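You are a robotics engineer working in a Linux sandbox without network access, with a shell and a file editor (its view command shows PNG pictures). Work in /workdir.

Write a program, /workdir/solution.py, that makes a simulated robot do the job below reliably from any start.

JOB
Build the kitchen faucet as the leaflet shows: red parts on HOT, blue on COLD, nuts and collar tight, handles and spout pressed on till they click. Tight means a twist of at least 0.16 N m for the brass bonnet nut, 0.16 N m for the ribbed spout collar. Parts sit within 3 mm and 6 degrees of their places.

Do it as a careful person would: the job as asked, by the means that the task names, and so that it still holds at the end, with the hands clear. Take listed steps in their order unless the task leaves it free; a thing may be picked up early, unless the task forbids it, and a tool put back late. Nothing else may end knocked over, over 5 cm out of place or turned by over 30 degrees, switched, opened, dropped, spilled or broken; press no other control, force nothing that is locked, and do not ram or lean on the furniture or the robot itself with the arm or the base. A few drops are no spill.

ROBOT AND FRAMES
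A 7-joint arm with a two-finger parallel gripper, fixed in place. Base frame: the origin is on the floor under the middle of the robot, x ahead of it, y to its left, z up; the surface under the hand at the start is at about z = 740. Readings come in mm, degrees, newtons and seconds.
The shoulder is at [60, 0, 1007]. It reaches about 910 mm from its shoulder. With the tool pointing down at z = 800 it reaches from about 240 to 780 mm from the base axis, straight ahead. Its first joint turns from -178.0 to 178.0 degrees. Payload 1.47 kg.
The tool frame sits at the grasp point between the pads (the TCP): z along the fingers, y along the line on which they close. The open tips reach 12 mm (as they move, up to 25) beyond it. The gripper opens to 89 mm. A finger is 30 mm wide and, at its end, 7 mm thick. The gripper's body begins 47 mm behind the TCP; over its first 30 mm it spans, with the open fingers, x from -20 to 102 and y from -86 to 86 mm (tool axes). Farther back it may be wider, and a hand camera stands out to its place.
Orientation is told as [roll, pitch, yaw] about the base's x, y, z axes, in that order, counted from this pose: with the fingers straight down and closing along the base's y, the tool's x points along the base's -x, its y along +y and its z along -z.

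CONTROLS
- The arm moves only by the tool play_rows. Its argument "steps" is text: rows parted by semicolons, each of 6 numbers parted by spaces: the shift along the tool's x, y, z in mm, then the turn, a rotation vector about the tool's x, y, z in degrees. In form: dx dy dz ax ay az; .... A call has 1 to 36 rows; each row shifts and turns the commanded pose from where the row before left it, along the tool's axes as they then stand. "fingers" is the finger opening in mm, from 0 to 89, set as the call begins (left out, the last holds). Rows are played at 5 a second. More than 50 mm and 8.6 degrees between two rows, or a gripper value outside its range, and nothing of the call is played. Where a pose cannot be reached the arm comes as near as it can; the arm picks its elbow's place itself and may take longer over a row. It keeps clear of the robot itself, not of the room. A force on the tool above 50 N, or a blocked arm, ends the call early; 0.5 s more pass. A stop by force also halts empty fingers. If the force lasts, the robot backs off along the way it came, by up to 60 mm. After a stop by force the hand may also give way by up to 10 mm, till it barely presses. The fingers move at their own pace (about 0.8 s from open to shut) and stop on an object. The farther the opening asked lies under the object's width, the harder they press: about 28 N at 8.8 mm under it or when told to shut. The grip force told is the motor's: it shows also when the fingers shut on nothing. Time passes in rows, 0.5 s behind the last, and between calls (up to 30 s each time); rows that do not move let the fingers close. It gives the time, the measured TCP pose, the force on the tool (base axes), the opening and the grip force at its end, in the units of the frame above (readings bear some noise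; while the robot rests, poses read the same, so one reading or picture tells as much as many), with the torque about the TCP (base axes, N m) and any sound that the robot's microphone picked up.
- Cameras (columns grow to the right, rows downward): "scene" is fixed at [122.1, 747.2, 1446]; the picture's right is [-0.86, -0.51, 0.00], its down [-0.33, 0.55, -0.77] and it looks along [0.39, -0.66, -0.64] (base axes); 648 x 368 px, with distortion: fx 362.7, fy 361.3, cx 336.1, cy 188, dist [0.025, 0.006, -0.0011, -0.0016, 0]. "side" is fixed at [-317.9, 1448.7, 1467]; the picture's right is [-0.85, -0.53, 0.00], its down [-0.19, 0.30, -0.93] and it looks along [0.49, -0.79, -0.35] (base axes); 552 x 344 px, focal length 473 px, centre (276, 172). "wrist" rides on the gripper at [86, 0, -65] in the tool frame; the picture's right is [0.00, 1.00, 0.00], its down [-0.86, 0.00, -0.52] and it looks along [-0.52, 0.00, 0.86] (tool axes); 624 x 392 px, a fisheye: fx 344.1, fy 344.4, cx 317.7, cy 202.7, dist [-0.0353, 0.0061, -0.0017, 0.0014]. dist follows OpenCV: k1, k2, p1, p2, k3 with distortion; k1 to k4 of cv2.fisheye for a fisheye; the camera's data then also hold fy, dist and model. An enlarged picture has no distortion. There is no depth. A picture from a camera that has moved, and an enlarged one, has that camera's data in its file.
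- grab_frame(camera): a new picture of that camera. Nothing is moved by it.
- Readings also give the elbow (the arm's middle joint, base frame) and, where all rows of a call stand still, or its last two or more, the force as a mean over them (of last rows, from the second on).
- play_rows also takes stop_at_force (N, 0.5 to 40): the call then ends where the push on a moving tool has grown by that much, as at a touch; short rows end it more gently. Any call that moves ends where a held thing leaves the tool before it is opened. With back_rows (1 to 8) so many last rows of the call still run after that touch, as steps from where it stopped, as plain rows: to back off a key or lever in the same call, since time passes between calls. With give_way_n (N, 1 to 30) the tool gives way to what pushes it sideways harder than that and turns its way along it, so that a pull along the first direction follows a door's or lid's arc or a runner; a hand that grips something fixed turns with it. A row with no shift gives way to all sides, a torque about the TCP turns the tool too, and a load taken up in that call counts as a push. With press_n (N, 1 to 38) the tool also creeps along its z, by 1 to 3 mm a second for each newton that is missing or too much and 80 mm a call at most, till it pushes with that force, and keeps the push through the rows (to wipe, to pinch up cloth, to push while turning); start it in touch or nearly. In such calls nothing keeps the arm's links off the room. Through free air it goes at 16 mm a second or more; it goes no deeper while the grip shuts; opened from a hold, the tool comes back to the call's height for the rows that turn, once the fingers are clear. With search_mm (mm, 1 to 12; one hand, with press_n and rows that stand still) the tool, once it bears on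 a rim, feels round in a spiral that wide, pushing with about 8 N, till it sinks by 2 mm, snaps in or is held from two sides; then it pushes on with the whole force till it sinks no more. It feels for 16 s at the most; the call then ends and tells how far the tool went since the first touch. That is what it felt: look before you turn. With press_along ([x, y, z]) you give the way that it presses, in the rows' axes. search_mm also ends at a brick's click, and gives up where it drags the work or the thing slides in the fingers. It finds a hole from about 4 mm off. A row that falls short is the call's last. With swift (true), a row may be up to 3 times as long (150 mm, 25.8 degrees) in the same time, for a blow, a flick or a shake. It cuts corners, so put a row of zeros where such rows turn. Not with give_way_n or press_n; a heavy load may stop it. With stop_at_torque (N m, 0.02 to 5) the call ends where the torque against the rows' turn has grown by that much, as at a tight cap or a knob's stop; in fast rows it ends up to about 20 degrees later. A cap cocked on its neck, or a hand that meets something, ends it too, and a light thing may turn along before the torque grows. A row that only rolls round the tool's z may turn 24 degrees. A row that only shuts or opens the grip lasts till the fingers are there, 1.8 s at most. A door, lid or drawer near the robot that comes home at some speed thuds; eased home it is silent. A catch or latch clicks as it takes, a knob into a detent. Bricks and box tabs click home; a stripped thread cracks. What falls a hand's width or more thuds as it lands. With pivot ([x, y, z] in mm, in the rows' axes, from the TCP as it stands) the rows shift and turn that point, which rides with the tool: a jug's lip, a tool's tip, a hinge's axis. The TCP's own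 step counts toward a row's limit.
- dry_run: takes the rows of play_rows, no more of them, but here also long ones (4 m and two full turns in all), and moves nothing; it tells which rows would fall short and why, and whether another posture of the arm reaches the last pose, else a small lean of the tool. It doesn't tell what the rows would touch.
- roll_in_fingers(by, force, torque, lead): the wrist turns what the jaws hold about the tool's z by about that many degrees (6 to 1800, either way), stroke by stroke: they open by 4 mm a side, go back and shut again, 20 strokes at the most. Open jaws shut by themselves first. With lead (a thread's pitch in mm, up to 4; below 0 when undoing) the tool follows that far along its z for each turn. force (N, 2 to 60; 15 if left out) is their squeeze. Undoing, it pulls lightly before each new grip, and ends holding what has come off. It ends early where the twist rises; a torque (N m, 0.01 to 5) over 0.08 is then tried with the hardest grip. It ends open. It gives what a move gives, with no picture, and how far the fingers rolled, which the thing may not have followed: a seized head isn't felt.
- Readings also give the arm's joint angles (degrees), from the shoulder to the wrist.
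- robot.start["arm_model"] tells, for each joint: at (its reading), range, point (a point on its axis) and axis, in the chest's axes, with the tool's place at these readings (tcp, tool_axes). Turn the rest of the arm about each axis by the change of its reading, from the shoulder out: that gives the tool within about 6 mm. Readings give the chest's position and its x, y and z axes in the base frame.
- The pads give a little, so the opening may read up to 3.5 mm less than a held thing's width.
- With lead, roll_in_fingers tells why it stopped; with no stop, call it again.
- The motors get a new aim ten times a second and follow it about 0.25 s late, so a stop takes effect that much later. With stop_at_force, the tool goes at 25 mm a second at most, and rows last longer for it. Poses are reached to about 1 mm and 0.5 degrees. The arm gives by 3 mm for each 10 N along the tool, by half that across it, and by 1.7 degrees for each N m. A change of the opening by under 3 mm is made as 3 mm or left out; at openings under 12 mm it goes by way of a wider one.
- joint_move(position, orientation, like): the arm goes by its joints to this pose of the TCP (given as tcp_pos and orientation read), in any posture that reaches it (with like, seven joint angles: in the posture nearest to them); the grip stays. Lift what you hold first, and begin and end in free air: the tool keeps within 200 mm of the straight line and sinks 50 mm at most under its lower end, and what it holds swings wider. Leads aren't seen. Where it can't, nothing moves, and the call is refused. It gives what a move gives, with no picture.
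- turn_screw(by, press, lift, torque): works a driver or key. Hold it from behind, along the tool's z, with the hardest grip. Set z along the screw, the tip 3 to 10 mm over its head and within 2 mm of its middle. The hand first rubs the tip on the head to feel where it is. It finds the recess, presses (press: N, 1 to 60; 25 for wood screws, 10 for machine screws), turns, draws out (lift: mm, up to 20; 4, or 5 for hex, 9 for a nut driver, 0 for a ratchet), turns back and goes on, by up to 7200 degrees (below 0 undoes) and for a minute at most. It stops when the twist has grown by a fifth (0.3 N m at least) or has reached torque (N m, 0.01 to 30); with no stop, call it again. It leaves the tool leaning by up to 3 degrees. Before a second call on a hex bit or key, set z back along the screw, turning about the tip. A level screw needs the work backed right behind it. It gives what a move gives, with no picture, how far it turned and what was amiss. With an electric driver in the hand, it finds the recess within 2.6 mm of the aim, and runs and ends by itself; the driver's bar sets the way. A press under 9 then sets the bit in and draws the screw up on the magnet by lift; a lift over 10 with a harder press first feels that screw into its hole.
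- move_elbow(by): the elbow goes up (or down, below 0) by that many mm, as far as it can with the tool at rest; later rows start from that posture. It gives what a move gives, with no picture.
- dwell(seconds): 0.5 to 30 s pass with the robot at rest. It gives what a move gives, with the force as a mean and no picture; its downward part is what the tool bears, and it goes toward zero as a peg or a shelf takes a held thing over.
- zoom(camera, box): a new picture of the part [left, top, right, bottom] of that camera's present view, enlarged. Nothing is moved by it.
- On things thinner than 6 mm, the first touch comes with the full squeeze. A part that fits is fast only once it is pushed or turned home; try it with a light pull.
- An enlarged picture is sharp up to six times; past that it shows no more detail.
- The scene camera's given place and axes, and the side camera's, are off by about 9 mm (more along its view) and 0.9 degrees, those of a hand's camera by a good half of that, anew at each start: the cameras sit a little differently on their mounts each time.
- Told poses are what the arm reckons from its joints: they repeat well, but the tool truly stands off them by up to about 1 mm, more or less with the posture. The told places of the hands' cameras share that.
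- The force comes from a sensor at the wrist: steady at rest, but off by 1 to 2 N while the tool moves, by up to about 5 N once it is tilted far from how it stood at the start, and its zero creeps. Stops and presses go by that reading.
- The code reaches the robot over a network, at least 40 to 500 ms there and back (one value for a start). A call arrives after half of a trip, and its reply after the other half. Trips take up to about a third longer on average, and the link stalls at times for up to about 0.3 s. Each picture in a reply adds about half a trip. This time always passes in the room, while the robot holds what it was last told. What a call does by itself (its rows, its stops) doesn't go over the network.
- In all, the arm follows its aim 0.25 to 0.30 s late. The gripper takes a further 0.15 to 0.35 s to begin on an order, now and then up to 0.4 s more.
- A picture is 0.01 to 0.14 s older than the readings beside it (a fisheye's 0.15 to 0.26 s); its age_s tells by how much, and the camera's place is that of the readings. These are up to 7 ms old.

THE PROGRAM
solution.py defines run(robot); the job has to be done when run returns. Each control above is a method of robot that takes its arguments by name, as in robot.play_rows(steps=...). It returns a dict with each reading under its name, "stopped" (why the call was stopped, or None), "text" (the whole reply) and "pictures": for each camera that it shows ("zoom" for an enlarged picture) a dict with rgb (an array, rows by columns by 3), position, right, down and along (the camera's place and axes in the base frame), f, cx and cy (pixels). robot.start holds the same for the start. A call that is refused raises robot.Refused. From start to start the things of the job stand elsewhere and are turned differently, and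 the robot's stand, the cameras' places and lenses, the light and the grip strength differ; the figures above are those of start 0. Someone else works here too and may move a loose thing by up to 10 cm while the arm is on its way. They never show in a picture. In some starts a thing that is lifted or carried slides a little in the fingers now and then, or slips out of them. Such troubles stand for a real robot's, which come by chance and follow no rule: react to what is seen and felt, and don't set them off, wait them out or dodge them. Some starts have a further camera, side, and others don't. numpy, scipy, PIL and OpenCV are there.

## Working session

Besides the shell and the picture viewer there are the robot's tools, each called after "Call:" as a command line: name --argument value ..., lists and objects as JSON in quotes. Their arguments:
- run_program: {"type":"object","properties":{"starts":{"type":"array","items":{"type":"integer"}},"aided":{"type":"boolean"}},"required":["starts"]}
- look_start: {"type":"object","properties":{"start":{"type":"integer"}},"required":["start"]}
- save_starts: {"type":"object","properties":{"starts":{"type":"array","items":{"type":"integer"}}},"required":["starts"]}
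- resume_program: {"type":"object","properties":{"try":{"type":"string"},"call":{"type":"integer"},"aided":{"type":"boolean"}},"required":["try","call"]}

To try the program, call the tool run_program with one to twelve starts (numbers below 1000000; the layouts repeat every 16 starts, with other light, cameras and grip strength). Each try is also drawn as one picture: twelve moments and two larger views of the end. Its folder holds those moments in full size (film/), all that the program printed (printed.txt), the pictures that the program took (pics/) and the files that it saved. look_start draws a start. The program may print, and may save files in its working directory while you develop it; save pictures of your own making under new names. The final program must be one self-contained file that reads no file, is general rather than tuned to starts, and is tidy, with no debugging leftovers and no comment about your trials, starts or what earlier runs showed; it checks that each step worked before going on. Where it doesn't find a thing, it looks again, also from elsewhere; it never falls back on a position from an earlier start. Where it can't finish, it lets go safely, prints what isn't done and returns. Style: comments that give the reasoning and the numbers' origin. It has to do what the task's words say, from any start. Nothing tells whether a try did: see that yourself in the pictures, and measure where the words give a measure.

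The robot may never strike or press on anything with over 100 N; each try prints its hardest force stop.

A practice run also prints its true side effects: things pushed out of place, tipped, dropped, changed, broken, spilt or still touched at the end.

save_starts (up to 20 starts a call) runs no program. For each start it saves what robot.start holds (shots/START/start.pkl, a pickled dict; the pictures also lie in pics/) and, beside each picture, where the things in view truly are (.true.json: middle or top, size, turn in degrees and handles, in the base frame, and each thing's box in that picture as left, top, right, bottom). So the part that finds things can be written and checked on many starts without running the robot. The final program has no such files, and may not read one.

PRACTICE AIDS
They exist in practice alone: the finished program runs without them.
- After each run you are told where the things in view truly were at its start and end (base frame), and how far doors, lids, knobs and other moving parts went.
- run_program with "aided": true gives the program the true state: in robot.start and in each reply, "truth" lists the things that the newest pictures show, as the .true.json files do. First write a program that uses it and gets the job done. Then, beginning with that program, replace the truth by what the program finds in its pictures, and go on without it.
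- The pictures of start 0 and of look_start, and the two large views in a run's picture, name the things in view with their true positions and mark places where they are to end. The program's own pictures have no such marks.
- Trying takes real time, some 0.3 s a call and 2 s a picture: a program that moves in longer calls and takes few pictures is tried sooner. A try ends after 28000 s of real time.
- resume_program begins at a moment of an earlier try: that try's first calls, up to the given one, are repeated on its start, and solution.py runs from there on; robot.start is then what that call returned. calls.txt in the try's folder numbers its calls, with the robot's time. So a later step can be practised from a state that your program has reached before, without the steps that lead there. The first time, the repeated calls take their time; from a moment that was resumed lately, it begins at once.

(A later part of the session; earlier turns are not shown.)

```bash
cd /workdir && cat dev/src/20_solids* dev/src/40_vision*
```

```text
# ---------------------------------------------------------------- solids

def block(middle, half, corner=0.0, axes=None):
    """A box whose upright edges are rounded: box, cylinder or slot-shaped plate."""
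    return pose(middle, axes), np.array(half, float), corner


def drum(radius, bottom, top, x=0.0, y=0.0):
    return block((x, y, (bottom + top) / 2), (radius, radius, (top - bottom) / 2), radius)


def rod(start, end, radius):
    start, end = np.array(start, float), np.array(end, float)
    axes = Rotation.align_vectors([unit(end - start)], [UP])[0].as_matrix()
    return block((start + end) / 2, (radius, radius, length(end - start) / 2), radius, axes)


def placed(frame, blocks):
    return [(frame @ own, half, corner) for own, half, corner in blocks]


def skin(blocks, spacing=9.0):
    """Points that cover the sides of some blocks."""
    points = []
    for frame, half, corner in blocks:
        flat = half[:2] - corner
        rim = [np.sign(d) * flat + corner * d for d in
               (turn('z', angle + 11.25)[:2, 0] for angle in np.arange(16) * 22.5)]
        rim = np.vstack([np.linspace(a, b, int(length(b - a) / spacing) + 1, endpoint=False)
                         for a, b in zip(rim, rim[1:] + rim[:1])])
        if half[:2].max() < spacing + 4:
            rim = rim[::2]
        for z in np.linspace(-half[2], half[2], int(half[2] / spacing) + 2):
            points.append(carry(frame, np.c_[rim, np.full(len(rim), z)]))
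    return np.vstack(points)


class Solids:
    """Signed distances to a set of blocks."""

    def __init__(self, blocks):
        frames = np.array([inverse(b[0]) for b in blocks], np.float32)
        self.axes, self.offset = frames[:, :3, :3], frames[:, :3, 3:]
        self.corner = np.array([b[2] for b in blocks], np.float32)[:, None]
        self.half = np.array([b[1] for b in blocks], np.float32)[:, :, None]

    def each(self, points, chosen=slice(None)):
        local = np.abs(self.axes[chosen] @ points.T.astype(np.float32) + self.offset[chosen])
        x, y, z = (local - self.half[chosen]).transpose(1, 0, 2)
        corner = self.corner[chosen]
        x, y = x + corner, y + corner
        side = np.hypot(np.maximum(x, 0), np.maximum(y, 0)) + np.minimum(np.maximum(x, y), 0) - corner
        return np.hypot(np.maximum(side, 0), np.maximum(z, 0)) + np.minimum(np.maximum(side, z), 0)

    def distance(self, points):
        # Blocks that cannot be the nearest for any point, or only from afar, are left out.
        middle = points.mean(0)
        from_middle = self.each(middle[None])[:, 0]
        chosen = from_middle <= max(from_middle.min(), length(points - middle).max() + 100)
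        return self.each(points, chosen).min(0)

    def hide(self, points, eye):
        """Which points cannot be seen from the eye, by marching along their rays."""
        way, far = unit(eye - points), length(eye - points)
        gone, hidden = np.full(len(points), 1.0), np.zeros(len(points), bool)
        for _ in range(30):
            live = np.flatnonzero(~hidden & (gone < far))
            if not len(live):
                break
            gap = self.distance(points[live] + gone[live, None] * way[live])
            hidden[live] = gap < -0.4
            gone[live] += np.maximum(gap, 1.5 + 0.05 * gone[live])
        return hidden


# ---------------------------------------------------------------- the hand

CAMERA_PLACE = np.array([86.0, 0.0, -65.0])       # in the tool frame, from the task
CAMERA_PITCH = 31.2                               # its view leans so far toward the fingers
WRIST_LENGTH = 247.0                              # from the TCP back to the wrist, by the arm's model
STRETCHED = 33.0                                  # elbow angle 10 degrees short of the longest reach


def tip_reach(gap):
    """How far the tips pass the TCP. They swing on 55 mm links: 12 mm open, 25 mm shut."""
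    return math.sqrt(55 ** 2 - (gap / 2 - 8.5) ** 2) - 30


def knuckle(gap):
    """y and z of the linkage's outer bend, measured in pictures at three openings."""
    return np.interp(gap, (0, 30, 62, 89), (48, 61, 73, 82)), np.interp(gap, (0, 30, 62, 89), (-37, -45, -56, -69))


def finger_blocks(gap):
    """What the fingers hide from the camera, in the tool frame, with a little to spare."""
    tip, (bend_y, bend_z) = tip_reach(gap), knuckle(gap)
    blocks = []
    for side in (1, -1):
        blocks += [block((0, side * (gap / 2 + 4.5), tip - 20), (15.5, 4, 20.5)),
                   block((0, side * (gap / 2 + 11), tip - 31), (13, 5, 23)),
                   rod((0, side * (gap / 2 + 13), tip - 45), (0, side * bend_y, bend_z), 12)]
    return blocks


def hand_balls(gap):
    """The hand as balls (x, y, z, radius) in the tool frame, measured in pictures of it.

    The pads are exact. The other balls are about 3 mm too large, as room for error.
    """
    tip, (bend_y, bend_z) = tip_reach(gap), knuckle(gap)
    balls = []
    for side in (1, -1):
        for x, back in itertools.product((-15, -7.5, 0, 7.5, 15), (0, 10, 20, 30, 40)):
            if back == 0 or abs(x) == 15:
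                balls += [(x, side * (gap / 2 + y), tip - back, 0) for y in (0, 7)]
        for x, back in itertools.product((-5, 5), (13, 22, 31)):
            balls.append((x, side * (gap / 2 + 9), tip - back, 5))
        balls += [(x, side * (gap / 2 + 11), tip - 45, 8) for x in (-8, 8)]
        joints = [(gap / 2 + 11, tip - 45), (bend_y, bend_z), (45, -84)]
        for a, b in zip(joints, joints[1:]):
            balls += [(0, side * y, z, 9) for y, z in np.linspace(a, b, 5)[1:]]
        balls.append((0, side * 45, -164, 14))                          # cable plug
    for z in (-58, -76, -95, -115, -135):                               # tapering body
        half = np.interp(z, (-150, -47), (37.5, 21)) - 9
        balls += [(x, y, z, 12) for x in (-half, half) for y in np.linspace(-41, 41, 6)]
        balls += [(0, y, z, 12) for y in (-41, 41)]
    balls += [(-44, y, z, 16) for y in (-8, 8) for z in (-92, -110)]    # box on the far side
    balls += [(x, 0, z, 11) for x, z in np.linspace((42, -118), (74, -94), 4)]
    balls += [(89, 0, -76, 26)]                                         # camera
    balls += [(0, 0, z, 43) for z in (-150, -175, -200, -225, -250)]    # flange and last link
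    return np.array(balls, float)


class Kinematics:
    """The arm's posture for a tool pose, with the elbow straight above the reach."""

    def __init__(self, start):
        model = start['arm_model']
        chest = pose(start['chest position'], np.array(start['chest axes']).T)
        self.points = carry(chest, model['point'])
        self.axes = unit(np.array(model['axis']) @ chest[:3, :3].T)
        self.tool = chest @ pose(model['tcp'], np.array(model['tool_axes']).T)
        self.at = np.radians(model['at'])
        self.limits = np.array(model['range'])
        self.shoulder = self.points[1]

    def forward(self, angles):
        count = len(angles)
        rotation, shift = np.tile(np.eye(3), (count, 1, 1)), np.zeros((count, 3))
        points, axes = [], []
        for joint in range(7):
            points.append(rotation @ self.points[joint] + shift)
            axes.append(rotation @ self.axes[joint])
            change = (angles[:, joint] - self.at[joint])[:, None] * self.axes[joint]
            rotation = rotation @ Rotation.from_rotvec(change).as_matrix()
            shift = points[-1] - rotation @ self.points[joint]
        return (rotation @ self.tool[:3, :3], rotation @ self.tool[:3, 3] + shift,
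                np.stack(points, 1), np.stack(axes, 1))

    def solve(self, poses):
        """Joint angles, whether they reach each pose, and the places of the joints."""
        poses = np.asarray(poses)
        out = poses[:, :3, 3] - WRIST_LENGTH * poses[:, :3, 2] - self.shoulder
        azimuth = np.arctan2(out[:, 1], out[:, 0])
        facing = np.arctan2(poses[:, 0, 1], -poses[:, 1, 1])
        angles = np.tile(np.radians([0.0, 15, 0, 100, 0, 55, 0]), (len(poses), 1))
        angles[:, 0] = azimuth
        angles[:, 6] = wrap(azimuth - facing, 2 * np.pi)
        lever = 200.0                                                     # weighs radians against mm
        for _ in range(22):
            rotation, place, points, axes = self.forward(angles)
            twist = Rotation.from_matrix(poses[:, :3, :3] @ rotation.transpose(0, 2, 1)).as_rotvec()
            error = np.c_[poses[:, :3, 3] - place, lever * twist]
            if np.abs(error).max() < 0.2:
                break
            slope = np.concatenate([np.cross(axes, place[:, None] - points), lever * axes], 2)
            slope[:, 2] = 0
            step = np.linalg.solve(slope @ slope.transpose(0, 2, 1) + 60 * np.eye(7), slope @ error[..., None])[..., 0]
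            angles += step / np.maximum(1, np.abs(step).max(1, keepdims=True) / 0.4)
            angles[:, 3] = np.maximum(angles[:, 3], math.radians(STRETCHED))
        angles = np.degrees(angles)
        within = (angles > self.limits[:, 0] + 8) & (angles < self.limits[:, 1] - 8)
        # With the wrist near the base axis, small steps would swing the whole arm round.
        return angles, (length(error) < 1) & within.all(1) & (length(out[:, :2]) > 160), points


# ---------------------------------------------------------------- pictures

class View:
    """A wrist picture with its camera, and the tool's pose and opening at that time."""

    def __init__(self, picture, tool, gap, mount):
        self.rgb = np.ascontiguousarray(picture['rgb'], np.uint8)
        self.size = np.array(self.rgb.shape[1::-1])
        left, _, right = np.linalg.svd(np.c_[picture['right'], picture['down'], picture['along']])
        self.told = pose(picture['position'], left @ right)
        self.focal = np.array([picture['f'], picture.get('fy', picture['f'])])
        self.centre = np.array([picture['cx'], picture['cy']])
        self.fisheye = picture['dist'] if picture.get('model') == 'fisheye' else None
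        self.tool, self.fingers = tool, placed(tool, finger_blocks(gap))
        self.smooth = cv2.GaussianBlur(self.rgb.astype(np.float32), (0, 0), 0.8)
        self.fields = {}
        self.set_mount(mount)

    def set_mount(self, mount):
        """mount: how the camera truly stands off its told pose (shift, rotation vector)."""
        self.camera = self.told @ nudge(mount)
        self.eye = self.camera[:3, 3]

    def project(self, points):
        local = (points - self.eye) @ self.camera[:3, :3]
        if self.fisheye is None:
            return local[..., :2] / np.maximum(local[..., 2:], 1) * self.focal + self.centre
        off = np.hypot(local[..., 0], local[..., 1]) + 1e-9
        angle = np.arctan2(off, local[..., 2])
        bent = angle * np.polyval(np.r_[self.fisheye[::-1], 1], angle ** 2)
        return local[..., :2] * (bent / off)[..., None] * self.focal + self.centre

    def inside(self, pixels):
        return ((pixels > 3) & (pixels < self.size - 4)).all(-1)

    def scale_at(self, point):
        """Pixels per mm."""
        return self.focal[0] / length(point - self.eye)

    def sample(self, image, pixels):
        pixels = pixels.astype(np.float32)
        return cv2.remap(image, pixels[..., 0], pixels[..., 1], cv2.INTER_LINEAR, borderMode=cv2.BORDER_REPLICATE)

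    def sees(self, points, blocks=()):
        seen = self.inside(self.project(points))
        if seen.any():
            seen[seen] = ~Solids(self.fingers + list(blocks)).hide(points[seen], self.eye)
        return seen

    def edges(self, shape, frame, blocks=()):
        """The shape's edges that this picture shows, in the shape's own frame."""
        points, tangents = shape.edges(carry(inverse(frame), self.eye))
        seen = self.sees(carry(frame, points), blocks)
        return points[seen], tangents[seen]

    def normals(self, points, tangents):
        pixels = self.project(points)
        along = unit(self.project(points + 0.5 * tangents) - pixels)
        return pixels, np.stack([-along[..., 1], along[..., 0]], -1)

    def field(self, shrink):
        if shrink not in self.fields:
            self.fields[shrink] = edge_field(cv2.resize(self.rgb, None, fx=1 / shrink, fy=1 / shrink,
                                                        interpolation=cv2.INTER_AREA))
        return self.fields[shrink]

    def nearest_edges(self, points, tangents, reach):
        """For each model point the best edge within `reach` pixels: place, normal and weight."""
        pixels, normals = self.normals(points, tangents)
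        steps = spread(reach + 1, 0.5)
        profile = self.sample(self.smooth, pixels[:, None] + steps[:, None] * normals[:, None])
        slope = length(profile[:, 2:] - profile[:, :-2])
        before, here, after, steps = slope[:, :-2], slope[:, 1:-1], slope[:, 2:], steps[2:-2]
        merit = ((here >= before) & (here > after)) * np.sqrt(here) * np.exp(-(steps / reach) ** 2)
        best = np.arange(len(points)), merit.argmax(1)
        before, here, after = before[best], here[best], after[best]
        offset = steps[best[1]] + np.clip(0.25 * (before - after) / np.minimum(before - 2 * here + after, -1e-6), -0.3, 0.3)
        return pixels + offset[:, None] * normals, normals, (merit[best] > 0) * here / (here + 10)


def edge_field(image):
    """Edge direction at each pixel as (cos 2a, sin 2a), fading to 0 where there is no edge.

    Chrome is lighter or darker than the bench as the light falls, so the sign of an
    edge is ignored. A step of about 3 grey levels a pixel counts half.
    """
    image = cv2.GaussianBlur(image.astype(np.float32), (0, 0), 0.7)
    dx, dy = cv2.Sobel(image, -1, 1, 0, scale=1 / 8), cv2.Sobel(image, -1, 0, 1, scale=1 / 8)
    xx, yy, xy = (dx * dx).sum(2), (dy * dy).sum(2), (dx * dy).sum(2)
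    # Dividing by the energy round about keeps the flanks of a strong edge from counting as edge.
    total = np.maximum(xx + yy, cv2.GaussianBlur(xx + yy, (0, 0), 1.5)) + 3 * 3.0 ** 2
    return np.dstack([(xx - yy) / total, 2 * xy / total])


def doubled(normals):
    return np.stack([normals[..., 0] ** 2 - normals[..., 1] ** 2, 2 * normals[..., 0] * normals[..., 1]], -1)


def agreement(shape, views, frame, shifts, blocks=(), grain=1.0):
    """How well the pictures show the shape at `frame` moved by each shift: 1 at best, 0 by chance.

    grain (mm) is the error that may be left. A shape that is mostly hidden scores low.
    """
    total, count = np.zeros(len(shifts)), 0
    for view in views:
        points, tangents = view.edges(shape, frame, blocks)
        if not len(points):
            continue
        points = carry(frame, points)
        wanted = doubled(view.normals(points, tangents @ frame[:3, :3].T)[1])
        shrink = max(1, round(grain * view.scale_at(points.mean(0)) / 1.2))
        pixels = view.project(points + shifts[:, None])
        found = view.sample(view.field(shrink), (pixels + 0.5) / shrink - 0.5)
        total += ((found * wanted).sum(2) * view.inside(pixels)).sum(1)
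        count += len(points)
    return total / max(count, 0.5 * len(shape.points))


def search(shape, views, frames, shifts, blocks=(), grain=1.0):
    """The best of all frames and shifts, with its score."""
    scores = np.array([agreement(shape, views, frame, shifts, blocks, grain) for frame in frames])
    which, shift = np.unravel_index(scores.argmax(), scores.shape)
    return shifted(frames[which], shifts[shift]), scores.max()


def lattice(xs=(0,), ys=(0,), zs=(0,)):
    return np.array(list(itertools.product(xs, ys, zs)), float)


def turned(frame, angles):
    return [frame @ upright(0, 0, 0, angle) for angle in angles]


def fit(shape, views, frame, leeway, blocks=(), reaches=(2.0, 1.0, 0.6), pivot=None, mount=None):
    """Moves the shape onto the nearest edges. Returns its pose and the camera's mount.

    leeway: how far it may well move along and about the axes of `pivot` (its own frame if
    left out); 0 holds it. reaches: how far an edge is looked for in each round, in mm.
    If a mount is given, it is fitted too.
    """
    pivot = frame if pivot is None else pivot
    start = inverse(pivot) @ frame
    first = np.r_[np.zeros(6), np.zeros(6) if mount is None else mount]
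    leeway = np.r_[leeway, np.zeros(6) if mount is None else MOUNT_LEEWAY]
    free = leeway > 0

    def unpack(values):
        state = first.copy()
        state[free] = values
        if mount is not None:
            for view in views:
                view.set_mount(state[6:])
        return pivot @ nudge(state[:6]) @ start, state[6:]

    def misses(values, matches):
        now = unpack(values)[0]
        return np.concatenate([values / leeway[free]] + [
            2 * weight * ((view.project(carry(now, points)) - pixels) * normals).sum(1)
            for view, points, pixels, normals, weight in matches])

    values = first[free]
    for reach in reaches:
        now, matches = unpack(values)[0], []
        for view in views:
            points, tangents = view.edges(shape, now, blocks)
            if len(points):
                pixels = max(1.5, reach * view.scale_at(carry(now, points.mean(0))))
                matches.append((view, points) + view.nearest_edges(carry(now, points), tangents @ now[:3, :3].T, pixels))
        values = least_squares(misses, values, args=(matches,), loss='cauchy', f_scale=1.5, max_nfev=25).x
    return unpack(values)


MOUNT_LEEWAY = (5, 5, 8, 0.6, 0.6, 0.6)     # what the task tells of the hand camera's error


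def tints(rgb):
    """How red and how blue each pixel is: about 1 on the painted parts, 0 or less on wood, brass and grey."""
    red, green, blue = np.moveaxis(np.log(rgb.astype(np.float32) + 6), -1, 0)
    return {'red': np.minimum(red - 2 * green + blue, 1.5 * (red - green)),
            'blue': np.minimum(blue - red, 2.5 * (blue - green))}


class Plan:
    """A level grid over the bench, onto which pictures are redrawn as if from straight above."""

    def __init__(self, frame, xs, ys):
        self.step = xs[1] - xs[0]
        self.frame = frame
        self.points = carry(frame, np.stack(np.meshgrid(xs, ys, [0.0]), -1)[:, :, 0]).astype(np.float32)

    def draw(self, view, height):
        return view.sample(view.rgb, view.project(self.points + height * UP))

    def seen(self, view, height, blocks=()):
        coarse = self.points[::6, ::6] + height * UP
        seen = view.sees(coarse.reshape(-1, 3), blocks).reshape(coarse.shape[:2]).astype(np.float32)
        return cv2.resize(seen, self.points.shape[1::-1])


def peaks(score, spacing, floor, most):
    """Rows and columns of the highest local maxima, `spacing` cells apart or more."""
    size = 2 * int(spacing) + 1
    rows, columns = np.nonzero((score == cv2.dilate(score, np.ones((size, size), np.uint8))) & (score > floor))
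    order = np.argsort(-score[rows, columns])[:most]
    return list(zip(rows[order], columns[order]))


def spot_deck(view):
    """The deck's rough pose from its red and blue labels, and the side (+1, -1 in y) that is HOT."""
    below = upright(view.eye[0], view.eye[1], NOMINAL_BENCH + DECK_HEIGHT)
    plan = Plan(below, spread(520, 2), spread(520, 2))
    tint, seen = tints(plan.draw(view, 0)), plan.seen(view, 0)
    spots = {}
    for colour, image in tint.items():
        image = np.clip(image, 0, 0.6) * seen
        patch = cv2.GaussianBlur(image, (0, 0), 4) - cv2.GaussianBlur(image, (0, 0), 14)
        spots[colour] = [plan.points[spot].astype(float) for spot in peaks(patch, 10, 0.08, 12)]
    found = [(0.0, None, 0)]
    for red, blue in itertools.product(spots['red'], spots['blue']):
        if abs(length(red - blue) - 2 * VALVE_SPACING) < 20:
            for side in (1, -1):
                frame = upright(*(red + blue) / 2, bearing(side * (red - blue)) - 90) @ pose((-LABEL_X, 0, 0))
                frame, score = search(SHAPES['deck'], [view], turned(frame, spread(3, 1.5)),
                                      lattice(spread(8, 1.5), spread(8, 1.5), spread(16, 4)), grain=2)
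                found.append((score, frame, side))
    return max(found, key=lambda item: item[0])
```

```bash
cd /workdir && cat dev/src/45_finding* dev/src/60_bench* dev/src/70_grips*
```

```text
class Chart(Plan):
    """Several pictures laid over each other on one level grid.

    Redrawn for the height of an edge, all pictures show that edge at the same place,
    while things of other heights blur out. So matching there tells the kinds apart.
    """

    def __init__(self, frame, half_x, half_y, views, blocks):
        super().__init__(frame, spread(half_x, 1.5), spread(half_y, 1.5))
        self.views, self.blocks, self.layers = views, blocks, {}

    def layer(self, height):
        """The mean edge field, redness and blueness at that height."""
        if height not in self.layers:
            total, weights = 0.0, 0.15
            for view in self.views:
                steep = unit(view.eye - self.points[::6, ::6])[..., 2] ** 3
                weight = (self.seen(view, height, self.blocks) * cv2.resize(steep, self.points.shape[1::-1]))[..., None]
                image = self.draw(view, height)
                colours = [np.clip(tint, 0, 0.6) for tint in tints(image).values()]
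                total, weights = total + weight * np.dstack([edge_field(image)] + colours), weights + weight
            self.layers[height] = (total / weights).astype(np.float32)
        return self.layers[height]

    def by_edges(self, shape, most, yaws=None):
        """Rough frames where the shape's sharp, level edges show."""
        level = (shape.radii == 0) & (np.abs(shape.tangents[:, 2]) < 0.01) & (shape.points[:, 2] < 100)
        reach = length(shape.points[level, :2]).max()
        skip = 2 if reach > 50 else 1       # long edges are found on a coarser grid, for speed
        step, half = self.step * skip, int(reach / self.step / skip) + 2
        if yaws is None:
            yaws = np.arange(0, shape.period or 1, min(20, math.degrees(1.5 * step / reach)))
        scores = [0.0] * len(yaws)
        for height in np.unique(shape.points[level, 2]):
            chosen = level & (shape.points[:, 2] == height)
            field = cv2.GaussianBlur(self.layer(height)[..., :2], (0, 0), 0.5 * skip)[::skip, ::skip]
            for index, yaw in enumerate(yaws):
                column, row = np.round((shape.points[chosen] @ turn('z', yaw).T)[:, :2] / step + half).astype(int).T
                kernel = np.zeros((2 * half + 1, 2 * half + 1, 2), np.float32)
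                np.add.at(kernel, (row, column), doubled(shape.tangents[chosen] @ turn('z', yaw + 90).T) / level.sum())
                scores[index] += sum(cv2.filter2D(field[..., c], -1, kernel[..., c], borderType=cv2.BORDER_CONSTANT) for c in (0, 1))
        best = np.argmax(scores, 0)
        return [pose(self.points[::skip, ::skip][spot], self.frame[:3, :3] @ turn('z', yaws[best[spot]]))
                for spot in peaks(np.max(scores, 0), 20 / step, 0.06, most)]

    def by_colour(self, colour, height, most):
        """Rough frames under patches of that colour, about 20 mm wide."""
        tint = self.layer(height)[..., 2 if colour == 'red' else 3]
        patch = cv2.GaussianBlur(tint, (0, 0), 3.5) - cv2.GaussianBlur(tint, (0, 0), 10)
        return [pose(self.points[spot], self.frame[:3, :3]) for spot in peaks(patch, 10, 0.03, most)]


def paint_share(thing, frame, views, blocks):
    """How much of the thing's painted part shows its colour; None if none of it is in sight."""
    points, values = carry(frame, thing.shape.paint), []
    for view in views:
        seen = view.sees(points, list(blocks) + placed(frame, thing.shape.blocks))
        if seen.any():
            values.append(tints(view.sample(view.smooth, view.project(points[seen])[None]))[thing.colour][0])
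    return (np.concatenate(values) > 0.2).mean() if values else None


# Least agreement for a match: midway between right and wrong matches on this kit.
# Thin chrome bars show their edges badly, but the painted parts must show their colour too.
LEAST_AGREEMENT = {'plate': 0.42, 'nut': 0.46, 'collar': 0.5, 'bell': 0.44, 'handle': 0.2, 'cartridge': 0.2,
                   'holder': 0.25, 'leaflet': 0.25, 'spout': 0.25}


def merit(thing, frame, views, blocks):
    """Above 1 if the pictures show the thing at that pose."""
    score = agreement(thing.shape, views, frame, lattice(), blocks)[0] / LEAST_AGREEMENT[thing.kind]
    if thing.colour and (paint_share(thing, frame, views, blocks) or 0) < 0.3:
        return 0.0
    return score


def match(thing, frame, views, blocks, reach=4.0):
    """Settles a thing that stands on the bench onto the pictures, from a rough frame."""
    shape = thing.shape
    yaws = (0,) if not shape.period else spread(shape.period // 20 * 10, 10) if shape.period <= 90 else spread(1, 1)
    grain = max(1.0, reach / 6)
    frame, _ = search(shape, views, turned(frame, yaws), lattice(spread(reach, grain), spread(reach, grain)), blocks, grain)
    leeway = (5, 5, 0, 0, 0, 10 if shape.period else 0)
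    return fit(shape, views, frame, leeway, blocks, (1.5 * grain, 1.0, 0.7))[0]

# ---------------------------------------------------------------- knowing the bench

LOOSE_KINDS = ('plate', 'cartridge', 'nut', 'collar', 'bell', 'handle')


class Bench:
    """What stands where, and the looking that finds it out."""

    def __init__(self, robot):
        self.arm = Arm(robot, self.solids)
        self.things = []
        self.level = NOMINAL_BENCH
        self.deck = self.hot_side = None
        self.mapped = False

    def blocks(self, without=()):
        held = self.arm.load and self.arm.load[0]
        blocks = [] if self.deck is None else placed(self.deck.frame, NEXT_WORKPLACE)
        return blocks + [b for thing in self.things for b in thing.blocks if thing is not held and thing not in without]

    def solids(self, without=()):
        # Until the tall things are mapped, all is taken to be as tall as the leaflet. After
        # that the bench is set 6 mm low, so that tips meant to be near it do not count as a hit.
        top = self.level + (-6 if self.mapped else SHAPES['leaflet'].height)
        return Solids(self.blocks(without) + [block((0, 0, top - 500), (3000, 3000, 500))])

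    def find_deck(self):
        """Sweeps round the robot from high up until the deck shows."""
        arm = self.arm
        here = arm.polar(arm.pose)[1]
        arm.straight(pose(arm.from_polar([400, here, 1130, 0, 0, 0])[0, :3, 3], arm.pose[:3, :3]))
        arm.take_posture(arm.from_polar([400, here, 1130, 0, 22, 0])[0])
        for reach, pitch, first in ((400, 22, 0), (430, 36, 20), (340, 5, 0)):
            for azimuth in first + np.array([0, 40, -40, 80, -80]):
                arm.travel(arm.from_polar([reach, azimuth, 1130, 0, pitch, 0])[0], 89)
                score, frame, side = spot_deck(arm.look())
                if score > 0.35 and self.calibrate(frame):
                    self.hot_side = side
                    return
        raise Trouble('the deck was not found')

    def calibrate(self, frame):
        """Fits the deck's pose and the camera's mount together, from views turned and tilted against each other."""
        arm, shape, views = self.arm, SHAPES['deck'], []
        mount, leeway = np.zeros(6), (20, 20, 20, 0, 0, 5)
        for wanted_heading, wanted_pitch in ((0, 30), (0, 0), (60, 45), (120, 15), (0, 60), (-60, 15), (-120, 0)):
            target = carry(frame, (-20, 0, 15))
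            arm.travel(arm.viewpoint(target, (300, 350, 400), lambda heading, pitch, back:
                                     0.5 * abs(heading - wanted_heading) + abs(pitch - wanted_pitch)))
            view = arm.look(carry(frame, lattice((-75, 30), (-140, 140), (0, 35))))
            views.append(view)
            # Each view is first matched by itself, since the mount's error may shift it by 15 mm.
            own, _ = search(shape, [view], turned(frame, spread(2, 1)),
                            lattice(spread(16, 2), spread(16, 2), spread(12, 4)), grain=2.5)
            own, _ = fit(shape, [view], own, (5, 5, 8, 1, 1, 2), reaches=(2.5, 1.5, 1))
            if agreement(shape, [view], own, lattice())[0] < 0.35:
                views.pop()
                if not views:
                    return False
                continue
            view.matched = view.project(carry(own, shape.points))
            frame, mount = join_views(views, frame, mount)
            arm.mount = mount
        frame, arm.mount = fit(shape, views, frame, leeway, reaches=(1.2, 0.8), mount=mount)
        if len(views) < 4 or agreement(shape, views, frame, lattice())[0] < 0.4:
            arm.mount = np.zeros(6)
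            return False
        self.deck = Thing('deck', frame)
        self.things = [self.deck]
        self.level = frame[2, 3] - DECK_HEIGHT
        return True

    def calibrate_closely(self):
        """Refits the deck and the mount from just over the pipes.

        From afar, a fifth of a degree in the arm's reckoning already puts them over 1 mm off.
        Seen with the hand turned different ways, a pipe is found relative to the fingers' axis.
        """
        arm, frame, shape, views = self.arm, self.deck.frame, self.deck.shape, []
        for side, heading, pitch, height in ((1, -120, 0, 45), (1, 0, 0, 35), (1, 120, 0, 45), (0, 90, 0, 90), (0, 0, 30, 40),
                                             (0, 0, -25, 50), (-1, 120, 0, 45), (-1, 0, 0, 35), (-1, -120, 0, 45)):
            top = carry(frame, (0, side * VALVE_SPACING, MIDDLE_TOP))
            axes = tool_axes(bearing(top - arm.kinematics.shoulder) + heading, pitch)
            goal = pose(top - height * axes[:, 2], axes)
            if arm.clearance([goal], 89, self.solids())[0] > 6:
                arm.travel(goal, 89)
                views.append(arm.look(carry(frame, lattice((-60, 20), side * VALVE_SPACING + np.array((-25, 25)), (0, 35)))))
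        blocks = self.blocks([self.deck])
        better, _ = search(shape, views, [frame], lattice(spread(4, 0.5), spread(4, 0.5), spread(2, 1)), blocks)
        better, mount = fit(shape, views, better, (3, 3, 1, 0, 0, 1), blocks, (1.5, 0.9, 0.6, 0.4), mount=arm.mount)
        trace('close calibration', len(views), (better - frame)[:3, 3], mount - arm.mount, mount, agreement(shape, views, better, lattice(), blocks, 0.4))
        if len(views) < 4 or agreement(shape, views, better, lattice(), blocks)[0] < 0.3:
            return
        arm.mount, self.level = mount, better[2, 3] - DECK_HEIGHT
        for thing in self.things:       # all was seen from afar, with much the same error
            if thing.frame is not None:
                thing.frame = better @ inverse(frame) @ thing.frame

    def tour(self, stations, distances=(390, 440, 500, 560)):
        """Whole pictures of some spots (x, y), each from a given lean and side; all in the deck's frame."""
        views = []
        for x, y, lean, side in stations:
            target = carry(self.deck.frame, (x, y, -DECK_HEIGHT))
            way = self.deck.frame[:3, :3] @ turn('z', side) @ turn('y', lean) @ UP
            try:
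                self.arm.travel(self.arm.viewpoint(target, distances, seen_from(way)), 89)
            except Unreachable:
                continue
            views.append(self.arm.look())
        return views

    def survey(self, parts):
        """Maps the fixtures, then the loose parts."""
        leaflet, holder, spout = Thing('leaflet'), Thing('holder'), next(p for p in parts if p.kind == 'spout')
        self.things += [leaflet, holder] + parts
        views = []
        for stations in TOURS:
            views += self.tour(stations)
            self.identify([thing for thing in (leaflet, holder) if thing.frame is None], views)
            if holder.frame is not None and spout.frame is None:
                self.find_spout(spout, holder, views)
            self.mapped = all(thing.frame is not None for thing in (leaflet, holder, spout))
            self.identify([part for part in parts if part.frame is None and part is not spout], views)
            if all(thing.frame is not None for thing in self.things):
                return
        raise Trouble('not found: ' + ', '.join(str(thing) for thing in self.things if thing.frame is None))

    def loose(self):
        """The parts that stand on the bench at known places."""
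        held = self.arm.load and self.arm.load[0]
        return [thing for thing in self.things if thing.kind in LOOSE_KINDS and thing.frame is not None
                and not thing.mounted and thing is not held]

    def lose(self, thing):
        thing.frame, thing.last_seen, thing.mounted = None, thing.middle, False

    def take_stock(self, views, things):
        """Strikes off the map those things whose places the pictures show empty."""
        for thing in things:
            blocks = self.blocks([thing])
            clear = [view for view in views if length(view.eye - thing.middle) < 450 and
                     len(view.edges(thing.shape, thing.frame, blocks)[0]) > 0.6 * len(thing.shape.points)]
            if clear and merit(thing, match(thing, thing.frame, clear, blocks, 3), clear, blocks) < 0.7:
                trace('gone', thing)
                self.lose(thing)

    def seek(self):
        """Looks for the things that were moved or dropped: round where they were last, then all over."""
        views = []
        for stations, distances in self.search_plan():
            views += self.tour(stations, distances)
            self.take_stock(views, self.loose())
            self.identify([thing for thing in self.things if thing.frame is None], views)
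            if all(thing.frame is not None for thing in self.things):
                return
        raise Trouble('not found: ' + ', '.join(str(thing) for thing in self.things if thing.frame is None))

    def search_plan(self):
        places = [carry(inverse(self.deck.frame), thing.last_seen)[:2] for thing in self.things if thing.frame is None]
        for x, y in places:
            yield ((x, y, 0, 0), (x, y, 35, 180)), (300, 350, 400, 460)
            yield ((x, y, 30, 90), (x, y, 30, 270)), (300, 350, 400, 460)
        for stations in TOURS:
            yield stations, (390, 440, 500, 560)

    def chart(self, views):
        return Chart(shifted(self.deck.frame, -DECK_HEIGHT * UP), 360, 540, views, self.blocks())

    def identify(self, wanted, views):
        """Gives each wanted thing the best match in the pictures that no other thing explains."""
        chart, blocks, matches = self.chart(views), self.blocks(), []
        for thing in {str(thing): thing for thing in wanted}.values():
            for frame in self.candidates(thing, chart):
                if not self.taken(thing, frame):
                    frame = match(thing, frame, views, blocks, 40 if thing.kind == 'leaflet' else 4)
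                    matches.append((merit(thing, frame, views, blocks), str(thing), frame))
        for score, name, frame in sorted(matches, key=lambda item: -item[0]):
            thing = next((thing for thing in wanted if str(thing) == name and thing.frame is None), None)
            if thing and score > 1 and not self.taken(thing, frame):
                thing.frame = frame

    def candidates(self, thing, chart):
        if thing.colour:
            return chart.by_colour(thing.colour, round(thing.shape.paint[0, 2]), 5)
        if thing.kind == 'leaflet':     # it faces the worker, as the deck's labels do
            behind = inverse(self.deck.frame)
            return [frame for frame in chart.by_edges(thing.shape, 30, spread(40, 1.25)) if (behind @ frame)[0, 3] > 0][:8]
        if thing.kind == 'holder':      # it is screwed to the bench, square to the deck
            return chart.by_edges(thing.shape, 4, (0, 90, 180, 270))
        return chart.by_edges(thing.shape, 5)

    def taken(self, thing, frame):
        """Whether the thing would cut into a known one there."""
        return Solids(self.blocks([thing])).distance(carry(frame, thing.shape.skin)).min() < -2

    def find_spout(self, spout, holder, views):
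        """It stands in the holder's hole, free to swivel, and leans toward its mouth."""
        blocks = self.blocks([holder])
        frames = [frame @ pose(axes=turn('y', 2.5)) for frame in turned(holder.frame, np.arange(0, 360, 2))]
        frame, _ = search(spout.shape, views, frames, lattice(), blocks, 2.5)
        frame, _ = fit(spout.shape, views, frame, (1, 1, 1, 2, 2, 4), blocks, (3, 2, 1))
        if merit(spout, frame, views, blocks) > 1:
            spout.frame = frame


def join_views(views, frame, mount):
    """The deck's pose and the mount that best explain where each view shows the deck."""
    points = SHAPES['deck'].points

    def misses(values):
        now = carry(frame @ upright(*values[:4]), points[::8])
        for view in views:
            view.set_mount(values[4:])
        return np.concatenate([values[4:] / MOUNT_LEEWAY] + [(view.project(now) - view.matched[::8]).ravel() for view in views])

    values = least_squares(misses, np.r_[np.zeros(4), mount], loss='soft_l1', f_scale=2).x
    misses(values)
    return frame @ upright(*values[:4]), values[4:]


# Stations for Bench.tour. The first tour looks down all round the deck and under its front
# edge; the others are for what that one missed, from other places and sides.
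TOURS = (((-140, 280, 0, 0), (-80, 0, 30, 180), (-140, -280, 0, 0), (130, -330, 0, 0), (130, 0, 0, 0), (130, 300, 0, 0)),
         ((0, 250, 30, 120), (-80, 100, 40, 150), (-80, -100, 40, 210), (0, -220, 30, 240), (100, -100, 20, 270), (100, 100, 20, 90)),
         ((250, 420, 15, 180), (-220, 420, 0, 0), (-230, 0, 0, 0), (-220, -420, 0, 0), (250, -420, 15, 180), (0, 0, 55, 180)))


# ---------------------------------------------------------------- choosing a grip

class Grip:
    """One way to take a thing. hold: the tool's pose in the thing's frame."""

    def __init__(self, cost, width, point, heading, pitch, aside=0.0, spare=14.0):
        """point: where the pads' lowest corner is to be; aside: how far off their middle the thing is held."""
        self.pitch, self.width, self.opening = pitch, width, width + spare
        # Fingers straight down slip least; a narrow opening or the pad's edge leave less room for error.
        self.cost = cost + abs(pitch) + 2 * abs(aside) + 2 * max(0, 14 - spare)
        # A tilted pad meets the thing near its low corner, so that as much of it as can be bears.
        sine, axes = math.sin(math.radians(pitch)), tool_axes(heading, pitch)
        across = -10.5 * math.sin(math.radians(2 * pitch))
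        contact = np.array(point) + (15 * abs(sine) + across * sine) * UP + aside * turn('z', heading)[:, 0]
        self.hold = pose(contact - axes @ (across, 0, tip_reach(width)), axes)
        self.back = turn('z', heading)[:, 0] * (1 if pitch < 0 else -1)
        self.way = self.reach = None        # the way out to free air, and its length
        self.skew = 0.0                     # by which the shutting pads will turn the thing


PITCHES = (0, 10, -10, 20, -20, 30, -30, 40, -40, 50, 60)
ALL_ROUND = range(0, 360, 15)


@functools.cache
def grips_for(kind):
    def family(cost, width, point, headings, asides=(0,), pitches=PITCHES, spares=(14, 8)):
        return [Grip(cost, width, point, *rest) for rest in itertools.product(headings, pitches, asides, spares)]

    def skewed(cost, width, point, headings, *rest, **named):
        grips = []
        for skew in (-12, 12):
            for grip in family(cost, width, point, np.add(headings, skew), *rest, **named):
                grip.skew = skew
                grips.append(grip)
        return grips

    if kind == 'plate':
        return [grip for x in spread(30, 15) for grip in family(0.5 * abs(x), 56, (x, 0, 1.5), (0, 180), pitches=PITCHES[:5])]
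    if kind == 'spout':     # from above at the root of the bend, else from aside by the stem
        return (family(0, 18, (4, 0, SPOUT_STEM), (0, 180), pitches=PITCHES[:7], spares=(24,))
                + family(0, 18, (0, 0, 105), ALL_ROUND, pitches=(45, 60, 75), spares=(24,)))
    if kind == 'cartridge':
        return family(0, 16, (0, 0, 29), ALL_ROUND, spread(10, 5))
    if kind == 'nut':       # gripped a little askew, it turns its flats to the pads
        flats = range(0, 360, 60)
        return (family(0, 34, (0, 0, 1.5), flats, spread(10, 5))
                + skewed(10, 34, (0, 0, 1.5), flats, spread(10, 5), spares=(12,)))
    if kind == 'handle':    # with two knobs on each pad, else by the ends of two knobs
        return (family(0, 43, (0, 0, 16), range(45, 360, 90))
                + family(20, 58, (0, 0, 17), range(0, 360, 90), spread(5, 5))
                + family(20, 58, (0, 0, 17), np.add.outer(range(0, 360, 90), (-12, 12)).ravel(), spread(5, 5)))
    width = {'collar': 38, 'bell': 49}[kind]
    return (family(0, width, (0, 0, 8), ALL_ROUND, spread(10, 5))
            + family(15, width, (0, 0, 16), ALL_ROUND, spread(10, 5), spares=(8,)))


def hook_for(heading, pitch):
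    """The shut fingers, leaning, with their low corner 7 mm deep in the plate's middle hole.

    At that depth the corner is about 16 by 14 mm across, in a hole of 29 mm.
    """
    hook, axes = Grip(0, 0, (0, 0, 0), heading, pitch, spare=0), tool_axes(heading, pitch)
    middle = 7 / math.tan(math.radians(2 * pitch))      # of that section, from the corner
    hook.hold = pose(5 * UP - middle * turn('z', heading)[:, 0] - axes @ (-15, 0, tip_reach(0)), axes)
    return hook
```

```bash
cd /workdir && cat dev/src/80_hand*
```

```text
# ---------------------------------------------------------------- taking and setting down

SAFE_HEIGHT = 80.0      # over the bench; the tallest loose part is 62 mm high
SQUEEZE = 12.0          # mm under a thing's width; 8.8 already give the full 28 N


class Hand(Bench):
    """Takes things up, sets them down and makes room for that."""

    def __init__(self, robot):
        super().__init__(robot)
        self.opening = 89.0     # to which the fingers open when they let go
        self.reserved = []      # blocks over parts of the bench that are to stay free

    def choose_grip(self, thing, seats=(), without=()):
        """The cheapest grip that has room where the thing stands and at one of the seats; else None."""
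        arm, solids, best = self.arm, self.solids([thing, *without]), (np.inf, None)
        for grip in sorted(grips_for(thing.kind), key=lambda grip: grip.cost):
            if grip.cost >= best[0]:
                break
            tool = thing.frame @ grip.hold
            room = arm.room([tool], grip.opening, solids)[0]
            if room < 1.5:
                continue
            room = min(room, arm.room([tool], grip.width, solids)[0])
            cost = grip.cost + arm.strain(tool) + 0.03 * abs(arm.polar(tool)[3])
            if cost + 6 * max(0, 6 - room) >= best[0] or not arm.kinematics.solve([tool])[1][0]:
                continue
            room = min(room, self.way_out(thing, grip, solids))
            cost += 6 * max(0, 6 - room)
            if room > 1.5 and cost < best[0]:
                eye = carry(shifted(tool, grip.reach * grip.way), CAMERA_PLACE)
                cost += 20 * solids.hide(carry(thing.frame, thing.shape.points), eye).mean()
                cost += min([self.seat_cost(grip.hold, grip.opening, seat, solids) for seat in seats] or [0])
                if cost < best[0]:
                    best = cost, grip
        trace('grip', thing, round(best[0], 1), best[1] and (best[1].pitch, best[1].width, best[1].opening, best[1].cost))
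        return best[1]

    def way_out(self, thing, grip, solids):
        """Picks the straight way between the grip and free air. Returns the room along it."""
        arm, tool, best = self.arm, thing.frame @ grip.hold, -np.inf
        if thing.kind == 'spout':       # it can only leave its hole along its stem
            grip.way, grip.reach = thing.frame[:3, 2], 55.0
            return arm.clearance([tool, shifted(tool, grip.reach * grip.way)], grip.opening, solids).min()
        for lean in np.radians(sorted({0, abs(grip.pitch), 25, 45})):
            way = math.cos(lean) * UP + math.sin(lean) * thing.frame[:3, :3] @ grip.back
            frames = [shifted(tool, share * SAFE_HEIGHT / way[2] * way) for share in np.linspace(0, 1, 9)]
            # The thing may stand in touch with something, but must not be drawn into it.
            gaps = [solids.distance(carry(frame @ inverse(grip.hold), thing.shape.skin)).min() for frame in frames]
            room = min(arm.clearance(frames, grip.opening, solids).min(), min(gaps[1:]) + max(0, 3 - gaps[0]))
            if room > best + 0.5:
                best, grip.way, grip.reach = room, way, SAFE_HEIGHT / way[2]
            if room > 5:
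                break
        return best

    def seat_cost(self, hold, opening, seat, solids):
        """What it costs to bring a thing down onto a seat with this hold; inf if it cannot be done."""
        arm, tool = self.arm, seat @ hold
        room = arm.room([tool], opening, solids)[0]
        if room > 1 and arm.strain(tool) < 15:
            room = min(room, arm.clearance([shifted(tool, z * UP) for z in (0, 30, 75)], opening, solids).min())
            if room > 1:
                return arm.strain(tool) + 0.05 * abs(arm.polar(tool)[3]) + 3 * max(0, 4 - room)
        return np.inf

    def best_seat(self, seats):
        """The seat that suits the thing as it is held now."""
        hold, solids = inverse(self.arm.load[1]), self.solids()
        costs = [self.seat_cost(hold, self.opening, seat, solids) for seat in seats]
        if np.isinf(min(costs)):
            raise Unreachable(f'no room to set the {self.arm.load[0]} down')
        return seats[int(np.argmin(costs))]

    def look_at(self, thing, frame, margin):
        """An enlarged picture of a thing; of a long one only the part near the hand."""
        points = carry(frame, thing.shape.skin)
        if thing.kind == 'plate':
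            points = points[length((points - self.arm.pose[:3, 3])[:, :2]) < 95]
        return self.arm.look(points + lattice((-margin, margin), (-margin, margin))[:, None])

    def still_there(self, thing):
        """Refits a standing thing in a close picture. It may have been moved since it was seen."""
        view, blocks = self.look_at(thing, thing.frame, 8), self.blocks([thing])
        if len(view.edges(thing.shape, thing.frame, blocks)[0]) < 0.3 * len(thing.shape.points):
            trace('hidden', thing)
            return True                 # hidden from here; the grip will tell
        if thing.kind == 'spout':
            frame = fit(thing.shape, [view], thing.frame, (1, 1, 0.5, 1, 1, 3), blocks, (3, 2, 1))[0]
        else:
            frame = match(thing, thing.frame, [view], blocks, 5)
        trace('close', thing, view.number, round(merit(thing, frame, [view], blocks), 2), (inverse(thing.frame) @ frame)[:3, 3], round(apart(thing.frame, frame)[1], 1))
        if merit(thing, frame, [view], blocks) < 0.8:
            return False
        thing.frame = frame
        return True

    def approach(self, thing, choose):
        """Goes over the thing, and makes sure that it and its neighbours are where the map has them."""
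        arm = self.arm
        for _ in range(6):
            grip, expected = choose(), thing.frame
            if grip is None:
                raise Unreachable(f'no grip for the {thing}')
            self.way_out(thing, grip, self.solids([thing]))
            arm.travel(shifted(thing.frame @ grip.hold, grip.reach * grip.way), grip.opening)
            near = [other for other in self.loose() if other is not thing and length(other.middle - thing.middle) < 200]
            if near:
                self.take_stock([arm.look()], near)
            if not self.still_there(thing):
                self.lose(thing)
            if any(other.frame is None for other in self.things):
                self.seek()
            elif np.all(np.array(apart(expected, thing.frame)) < (2, 5)):
                return grip
        raise Trouble(f'the {thing} does not keep its place')

    def reach_in(self, thing, grip):
        """From over the thing down into the grip's pose, stopping at any touch."""
        arm, tool = self.arm, thing.frame @ grip.hold
        free = shifted(tool, grip.reach * grip.way)
        arm.settle(free, within=1.0)
        if arm.straight(tool, stop_at_force=LIGHT_TOUCH) and apart(arm.pose, tool)[0] > 3:
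            arm.straight(free)
            raise Trouble(f'the hand met something on its way to the {thing}')
        arm.settle(tool, within=0.8)

    def take(self, thing, seats=()):
        """Lifts a thing into free air with a grip that suits one of the seats."""
        arm = self.arm
        grip = self.approach(thing, lambda: self.choose_grip(thing, seats))
        self.reach_in(thing, grip)
        arm.fingers(max(0, grip.width - SQUEEZE))
        if not -4.5 < arm.gap - grip.width < 3:
            arm.fingers(grip.opening)
            arm.straight(shifted(arm.pose, grip.reach * grip.way))
            raise Trouble(f'the {thing} was not gripped')
        # The pads have drawn it to their middle, and have turned it square to themselves.
        planned, hold = inverse(grip.hold), inverse(arm.pose) @ thing.frame
        arm.load = thing, pose((hold[0, 3], planned[1, 3], hold[2, 3]), planned[:3, :3] @ turn('z', grip.skew))
        self.opening = grip.opening
        if arm.straight(shifted(arm.pose, grip.reach * grip.way), stop_at_force=15):
            raise Trouble(f'the {thing} did not come up')
        self.measure_load()

    def measure_load(self):
        """Fits the held thing's pose in the fingers, where it may have slid. Returns how far it had.

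        Between flat pads it can only slide along them and swivel about the line on which they close.
        """
        arm = self.arm
        thing, hold = arm.load
        view = self.look_at(thing, arm.pose @ hold, 10)
        tool, blocks, shape = view.tool, self.blocks(), thing.shape
        pads = tool @ pose((0, 0, tip_reach(arm.gap) - 10))
        swivelled = [pads @ pose(axes=turn('y', angle)) @ inverse(pads) @ tool @ hold for angle in spread(30, 3)]
        slides = lattice(spread(6, 1), (0,), np.arange(-6, 20, 1.0)) @ tool[:3, :3].T
        found = []
        for start, bonus in ((tool @ hold, 1.1), (search(shape, [view], swivelled, slides, blocks)[0], 1.0)):
            frame = fit(shape, [view], start, (2, 0.3, 2, 0.5, 2, 1), blocks, (1.5, 0.8, 0.5), pads)[0]
            found.append((bonus * agreement(shape, [view], frame, lattice(), blocks, 0.4)[0], frame))
        frame = max(found, key=lambda item: item[0])[1]
        trace_hold(thing, view, frame, tool @ hold, pads, found, merit(thing, frame, [view], blocks))
        if merit(thing, frame, [view], blocks) < 0.6:
            return 0.0                  # glare or the like; the touch will tell
        arm.load = thing, inverse(tool) @ frame
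        return length(carry(frame, shape.skin) - carry(tool @ hold, shape.skin)).max()

    def hold_at(self, frame):
        """Brings the held thing's foot exactly to a pose near by."""
        arm = self.arm
        thing, hold = arm.load
        ends = lattice((-VALVE_SPACING, VALVE_SPACING) if thing.kind == 'plate' else (0,))
        arm.straight(frame @ inverse(hold), stop_at_force=LIGHT_TOUCH)
        arm.settle(frame @ inverse(hold), carry(hold, ends))

    def bring_over(self, seats, rise):
        """Carries the held thing to `rise` over the best of the seats, and returns that seat."""
        arm = self.arm
        seat = self.best_seat(seats)
        arm.travel(shifted(seat, (rise + 15) * UP) @ inverse(arm.load[1]))
        for _ in range(4):
            if self.measure_load() > 2.5:
                seat = self.best_seat([seat] if len(seats) == 1 else seats)
                arm.travel(shifted(seat, (rise + 15) * UP) @ inverse(arm.load[1]))
            else:
                break
        self.hold_at(shifted(seat, rise * UP))
        return seat

    def let_go(self, frame, rise=SAFE_HEIGHT):
        """Opens and backs away; the thing is then taken to be at `frame`."""
        arm = self.arm
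        arm.load[0].frame, arm.load = frame, None
        arm.fingers(self.opening)
        arm.withdraw(rise)

    def free_spots(self, thing):
        """Places on the bench with much room round them, where the hand gets at a thing from above."""
        bench = shifted(self.deck.frame, -DECK_HEIGHT * UP)
        margin = 35 if thing.kind != 'plate' else 40
        points = carry(bench, lattice(np.arange(BENCH_FRONT + margin, 130, 15), np.arange(BENCH_END + 60, 380, 15)))
        solids = Solids(self.blocks([thing]) + self.reserved)
        # The hand is wider higher up, so tall things count from farther off.
        room = np.min([solids.each(points + z * UP).min(0) - extra for z, extra in ((10, 0), (70, 35), (130, 60))], 0)
        reach = length((points - self.arm.kinematics.shoulder)[:, :2])
        worth = np.minimum(room, 65) - 0.3 * np.maximum(0, np.abs(reach - 470) - 170) - 0.02 * length(points - self.arm.pose[:3, 3])
        spots = []
        for index in np.argsort(-worth):
            if room[index] > 35 and len(spots) < 3 and all(length(points[index] - spot) > 60 for spot in spots):
                spots.append(points[index])
        yaws = (90, 270) if thing.kind == 'plate' else range(0, 360, 45)
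        return [pose(spot, bench[:3, :3] @ turn('z', yaw)) for spot in spots for yaw in yaws]

    def set_down(self):
        """Stands the held thing on a free spot of the bench."""
        arm = self.arm
        seat = self.bring_over(self.free_spots(arm.load[0]), 8)
        arm.push(arm.pose, 3, arm.pose[2, 3] - 16)
        self.let_go(seat)

    def move_aside(self, thing):
        trace('moving aside', thing)
        self.take(thing, self.free_spots(thing))
        self.set_down()

    def make_room(self, thing, seats):
        """Sees to it that the thing can be taken with a grip that suits the seats."""
        for _ in range(4):
            if self.choose_grip(thing, seats):
                return
            if thing.kind == 'plate':
                self.draw_out(thing, seats)
            elif thing.kind != 'spout' and self.choose_grip(thing, self.free_spots(thing)):
                self.move_aside(thing)
            else:
                others = [other for other in self.loose() if other is not thing and self.choose_grip(other)]
                if not others:
                    break
                self.move_aside(min(others, key=lambda other: length(other.middle - thing.middle)))
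        raise Trouble(f'there is no room to take the {thing}')

    # A plate that lies close along the deck leaves no room for the far finger. It is
    # drawn out first, with a corner of the shut fingertips hooked into its middle hole.

    def choose_hook(self, plate, shift, without=()):
        """The hook with the most room all along the drag, or None; and that room."""
        arm, solids, best = self.arm, self.solids([plate, *without]), (1.5, None)
        for heading, pitch in itertools.product(spread(45, 15), (30, 40, 50)):
            hook = hook_for(yaw_of(self.deck.frame) - yaw_of(plate.frame) + heading, pitch)
            frames = [shifted(plate.frame @ hook.hold, share * shift) for share in np.linspace(0, 1, 5)]
            frames += [shifted(frames[-1], 40 * UP)]
            if arm.room(frames, 0, solids).min() > best[0]:
                room = min(8, arm.clearance(frames, 0, solids).min(), self.way_out(plate, hook, solids) + 2)
                room -= 0.02 * (abs(heading) + pitch - 30) + 0.1 * max(map(arm.strain, frames))
                best = max(best, (room, hook), key=lambda item: item[0])
        return best[1]

    def plan_drag(self, plate, seats):
        """The shift that frees the plate and disturbs the fewest parts, and those parts."""
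        start, others = plate.frame, [thing for thing in self.loose() if thing is not plate]
        fixed, plans = self.solids([plate] + others), []
        outline_now = carry(start, plate.shape.skin) + 3 * UP
        for x, y in itertools.product(range(-10, -131, -10), spread(80, 20)):
            shift = self.deck.frame[:3, :3] @ (x, y, 0)
            if carry(inverse(self.deck.frame), start[:3, 3] + shift)[0] < BENCH_FRONT + 45:
                continue
            swept = np.vstack([outline_now + share * shift for share in np.linspace(0, 1, 8)[1:]])

            def in_the_way(solids):
                return solids.distance(swept).min() < min(6, solids.distance(outline_now).min() - 0.5)

            if not in_the_way(fixed):
                hit = [thing for thing in others if in_the_way(Solids(thing.blocks))]
                plans.append((length(shift) + 200 * len(hit), shift, hit))
        try:
            for spare in (0, 1, 2):     # so many more of the nearest parts may have to make room for the hand
                for _, shift, hit in sorted(plans, key=lambda plan: plan[0]):
                    # The plate lags behind the hook by the play in its hole.
                    plate.frame = shifted(start, shift - 12 * unit(shift))
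                    rest = sorted((thing for thing in others if thing not in hit), key=lambda thing: length(thing.middle - plate.middle))
                    hit = hit + rest[:spare]
                    if self.choose_grip(plate, seats, hit):
                        plate.frame = start
                        if self.choose_hook(plate, shift, hit):
                            return shift, hit
        finally:
            plate.frame = start
        raise Trouble('the plate cannot be drawn out')

    def draw_out(self, plate, seats):
        arm = self.arm
        shift, in_the_way = self.plan_drag(plate, seats)
        trace('drag', shift, [str(t) for t in in_the_way])
        self.reserved = [b for share in (0, 0.5, 1) for b in placed(shifted(plate.frame, share * shift), plate.shape.blocks)]
        for thing in in_the_way:
            self.move_aside(thing)
        self.reserved, planned_from = [], plate.frame
        hook = self.approach(plate, lambda: self.choose_hook(plate, shift))
        if in_the_way and self.plan_drag(plate, seats)[1] or apart(planned_from, plate.frame)[0] > 5:
            return                      # things stand otherwise by now; it is planned anew
        self.reach_in(plate, hook)
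        before = arm.pose
        arm.straight(shifted(before, shift), step=5, stop_at_force=10)
        went = (arm.pose - before)[:3, 3] * (1, 1, 0)
        arm.straight(shifted(arm.pose, -2 * unit(went)))
        plate.frame = shifted(plate.frame, went - min(6, length(went)) * unit(went))
        arm.straight(shifted(arm.pose, 20 * unit(UP - arm.pose[:3, 2])))
        arm.withdraw(SAFE_HEIGHT)
        views, blocks = [arm.look()], self.blocks([plate])
        frame, _ = search(plate.shape, views, turned(plate.frame, spread(20, 1)), lattice(spread(8, 2), spread(8, 2)), blocks, 2)
        frame = match(plate, frame, views, blocks)
        trace('dragged', round(merit(plate, frame, views, blocks), 2), (frame - plate.frame)[:3, 3], apart(frame, plate.frame))
        if merit(plate, frame, views, blocks) > 0.8:
            plate.frame = frame
        else:
            self.lose(plate)
            self.seek()
```

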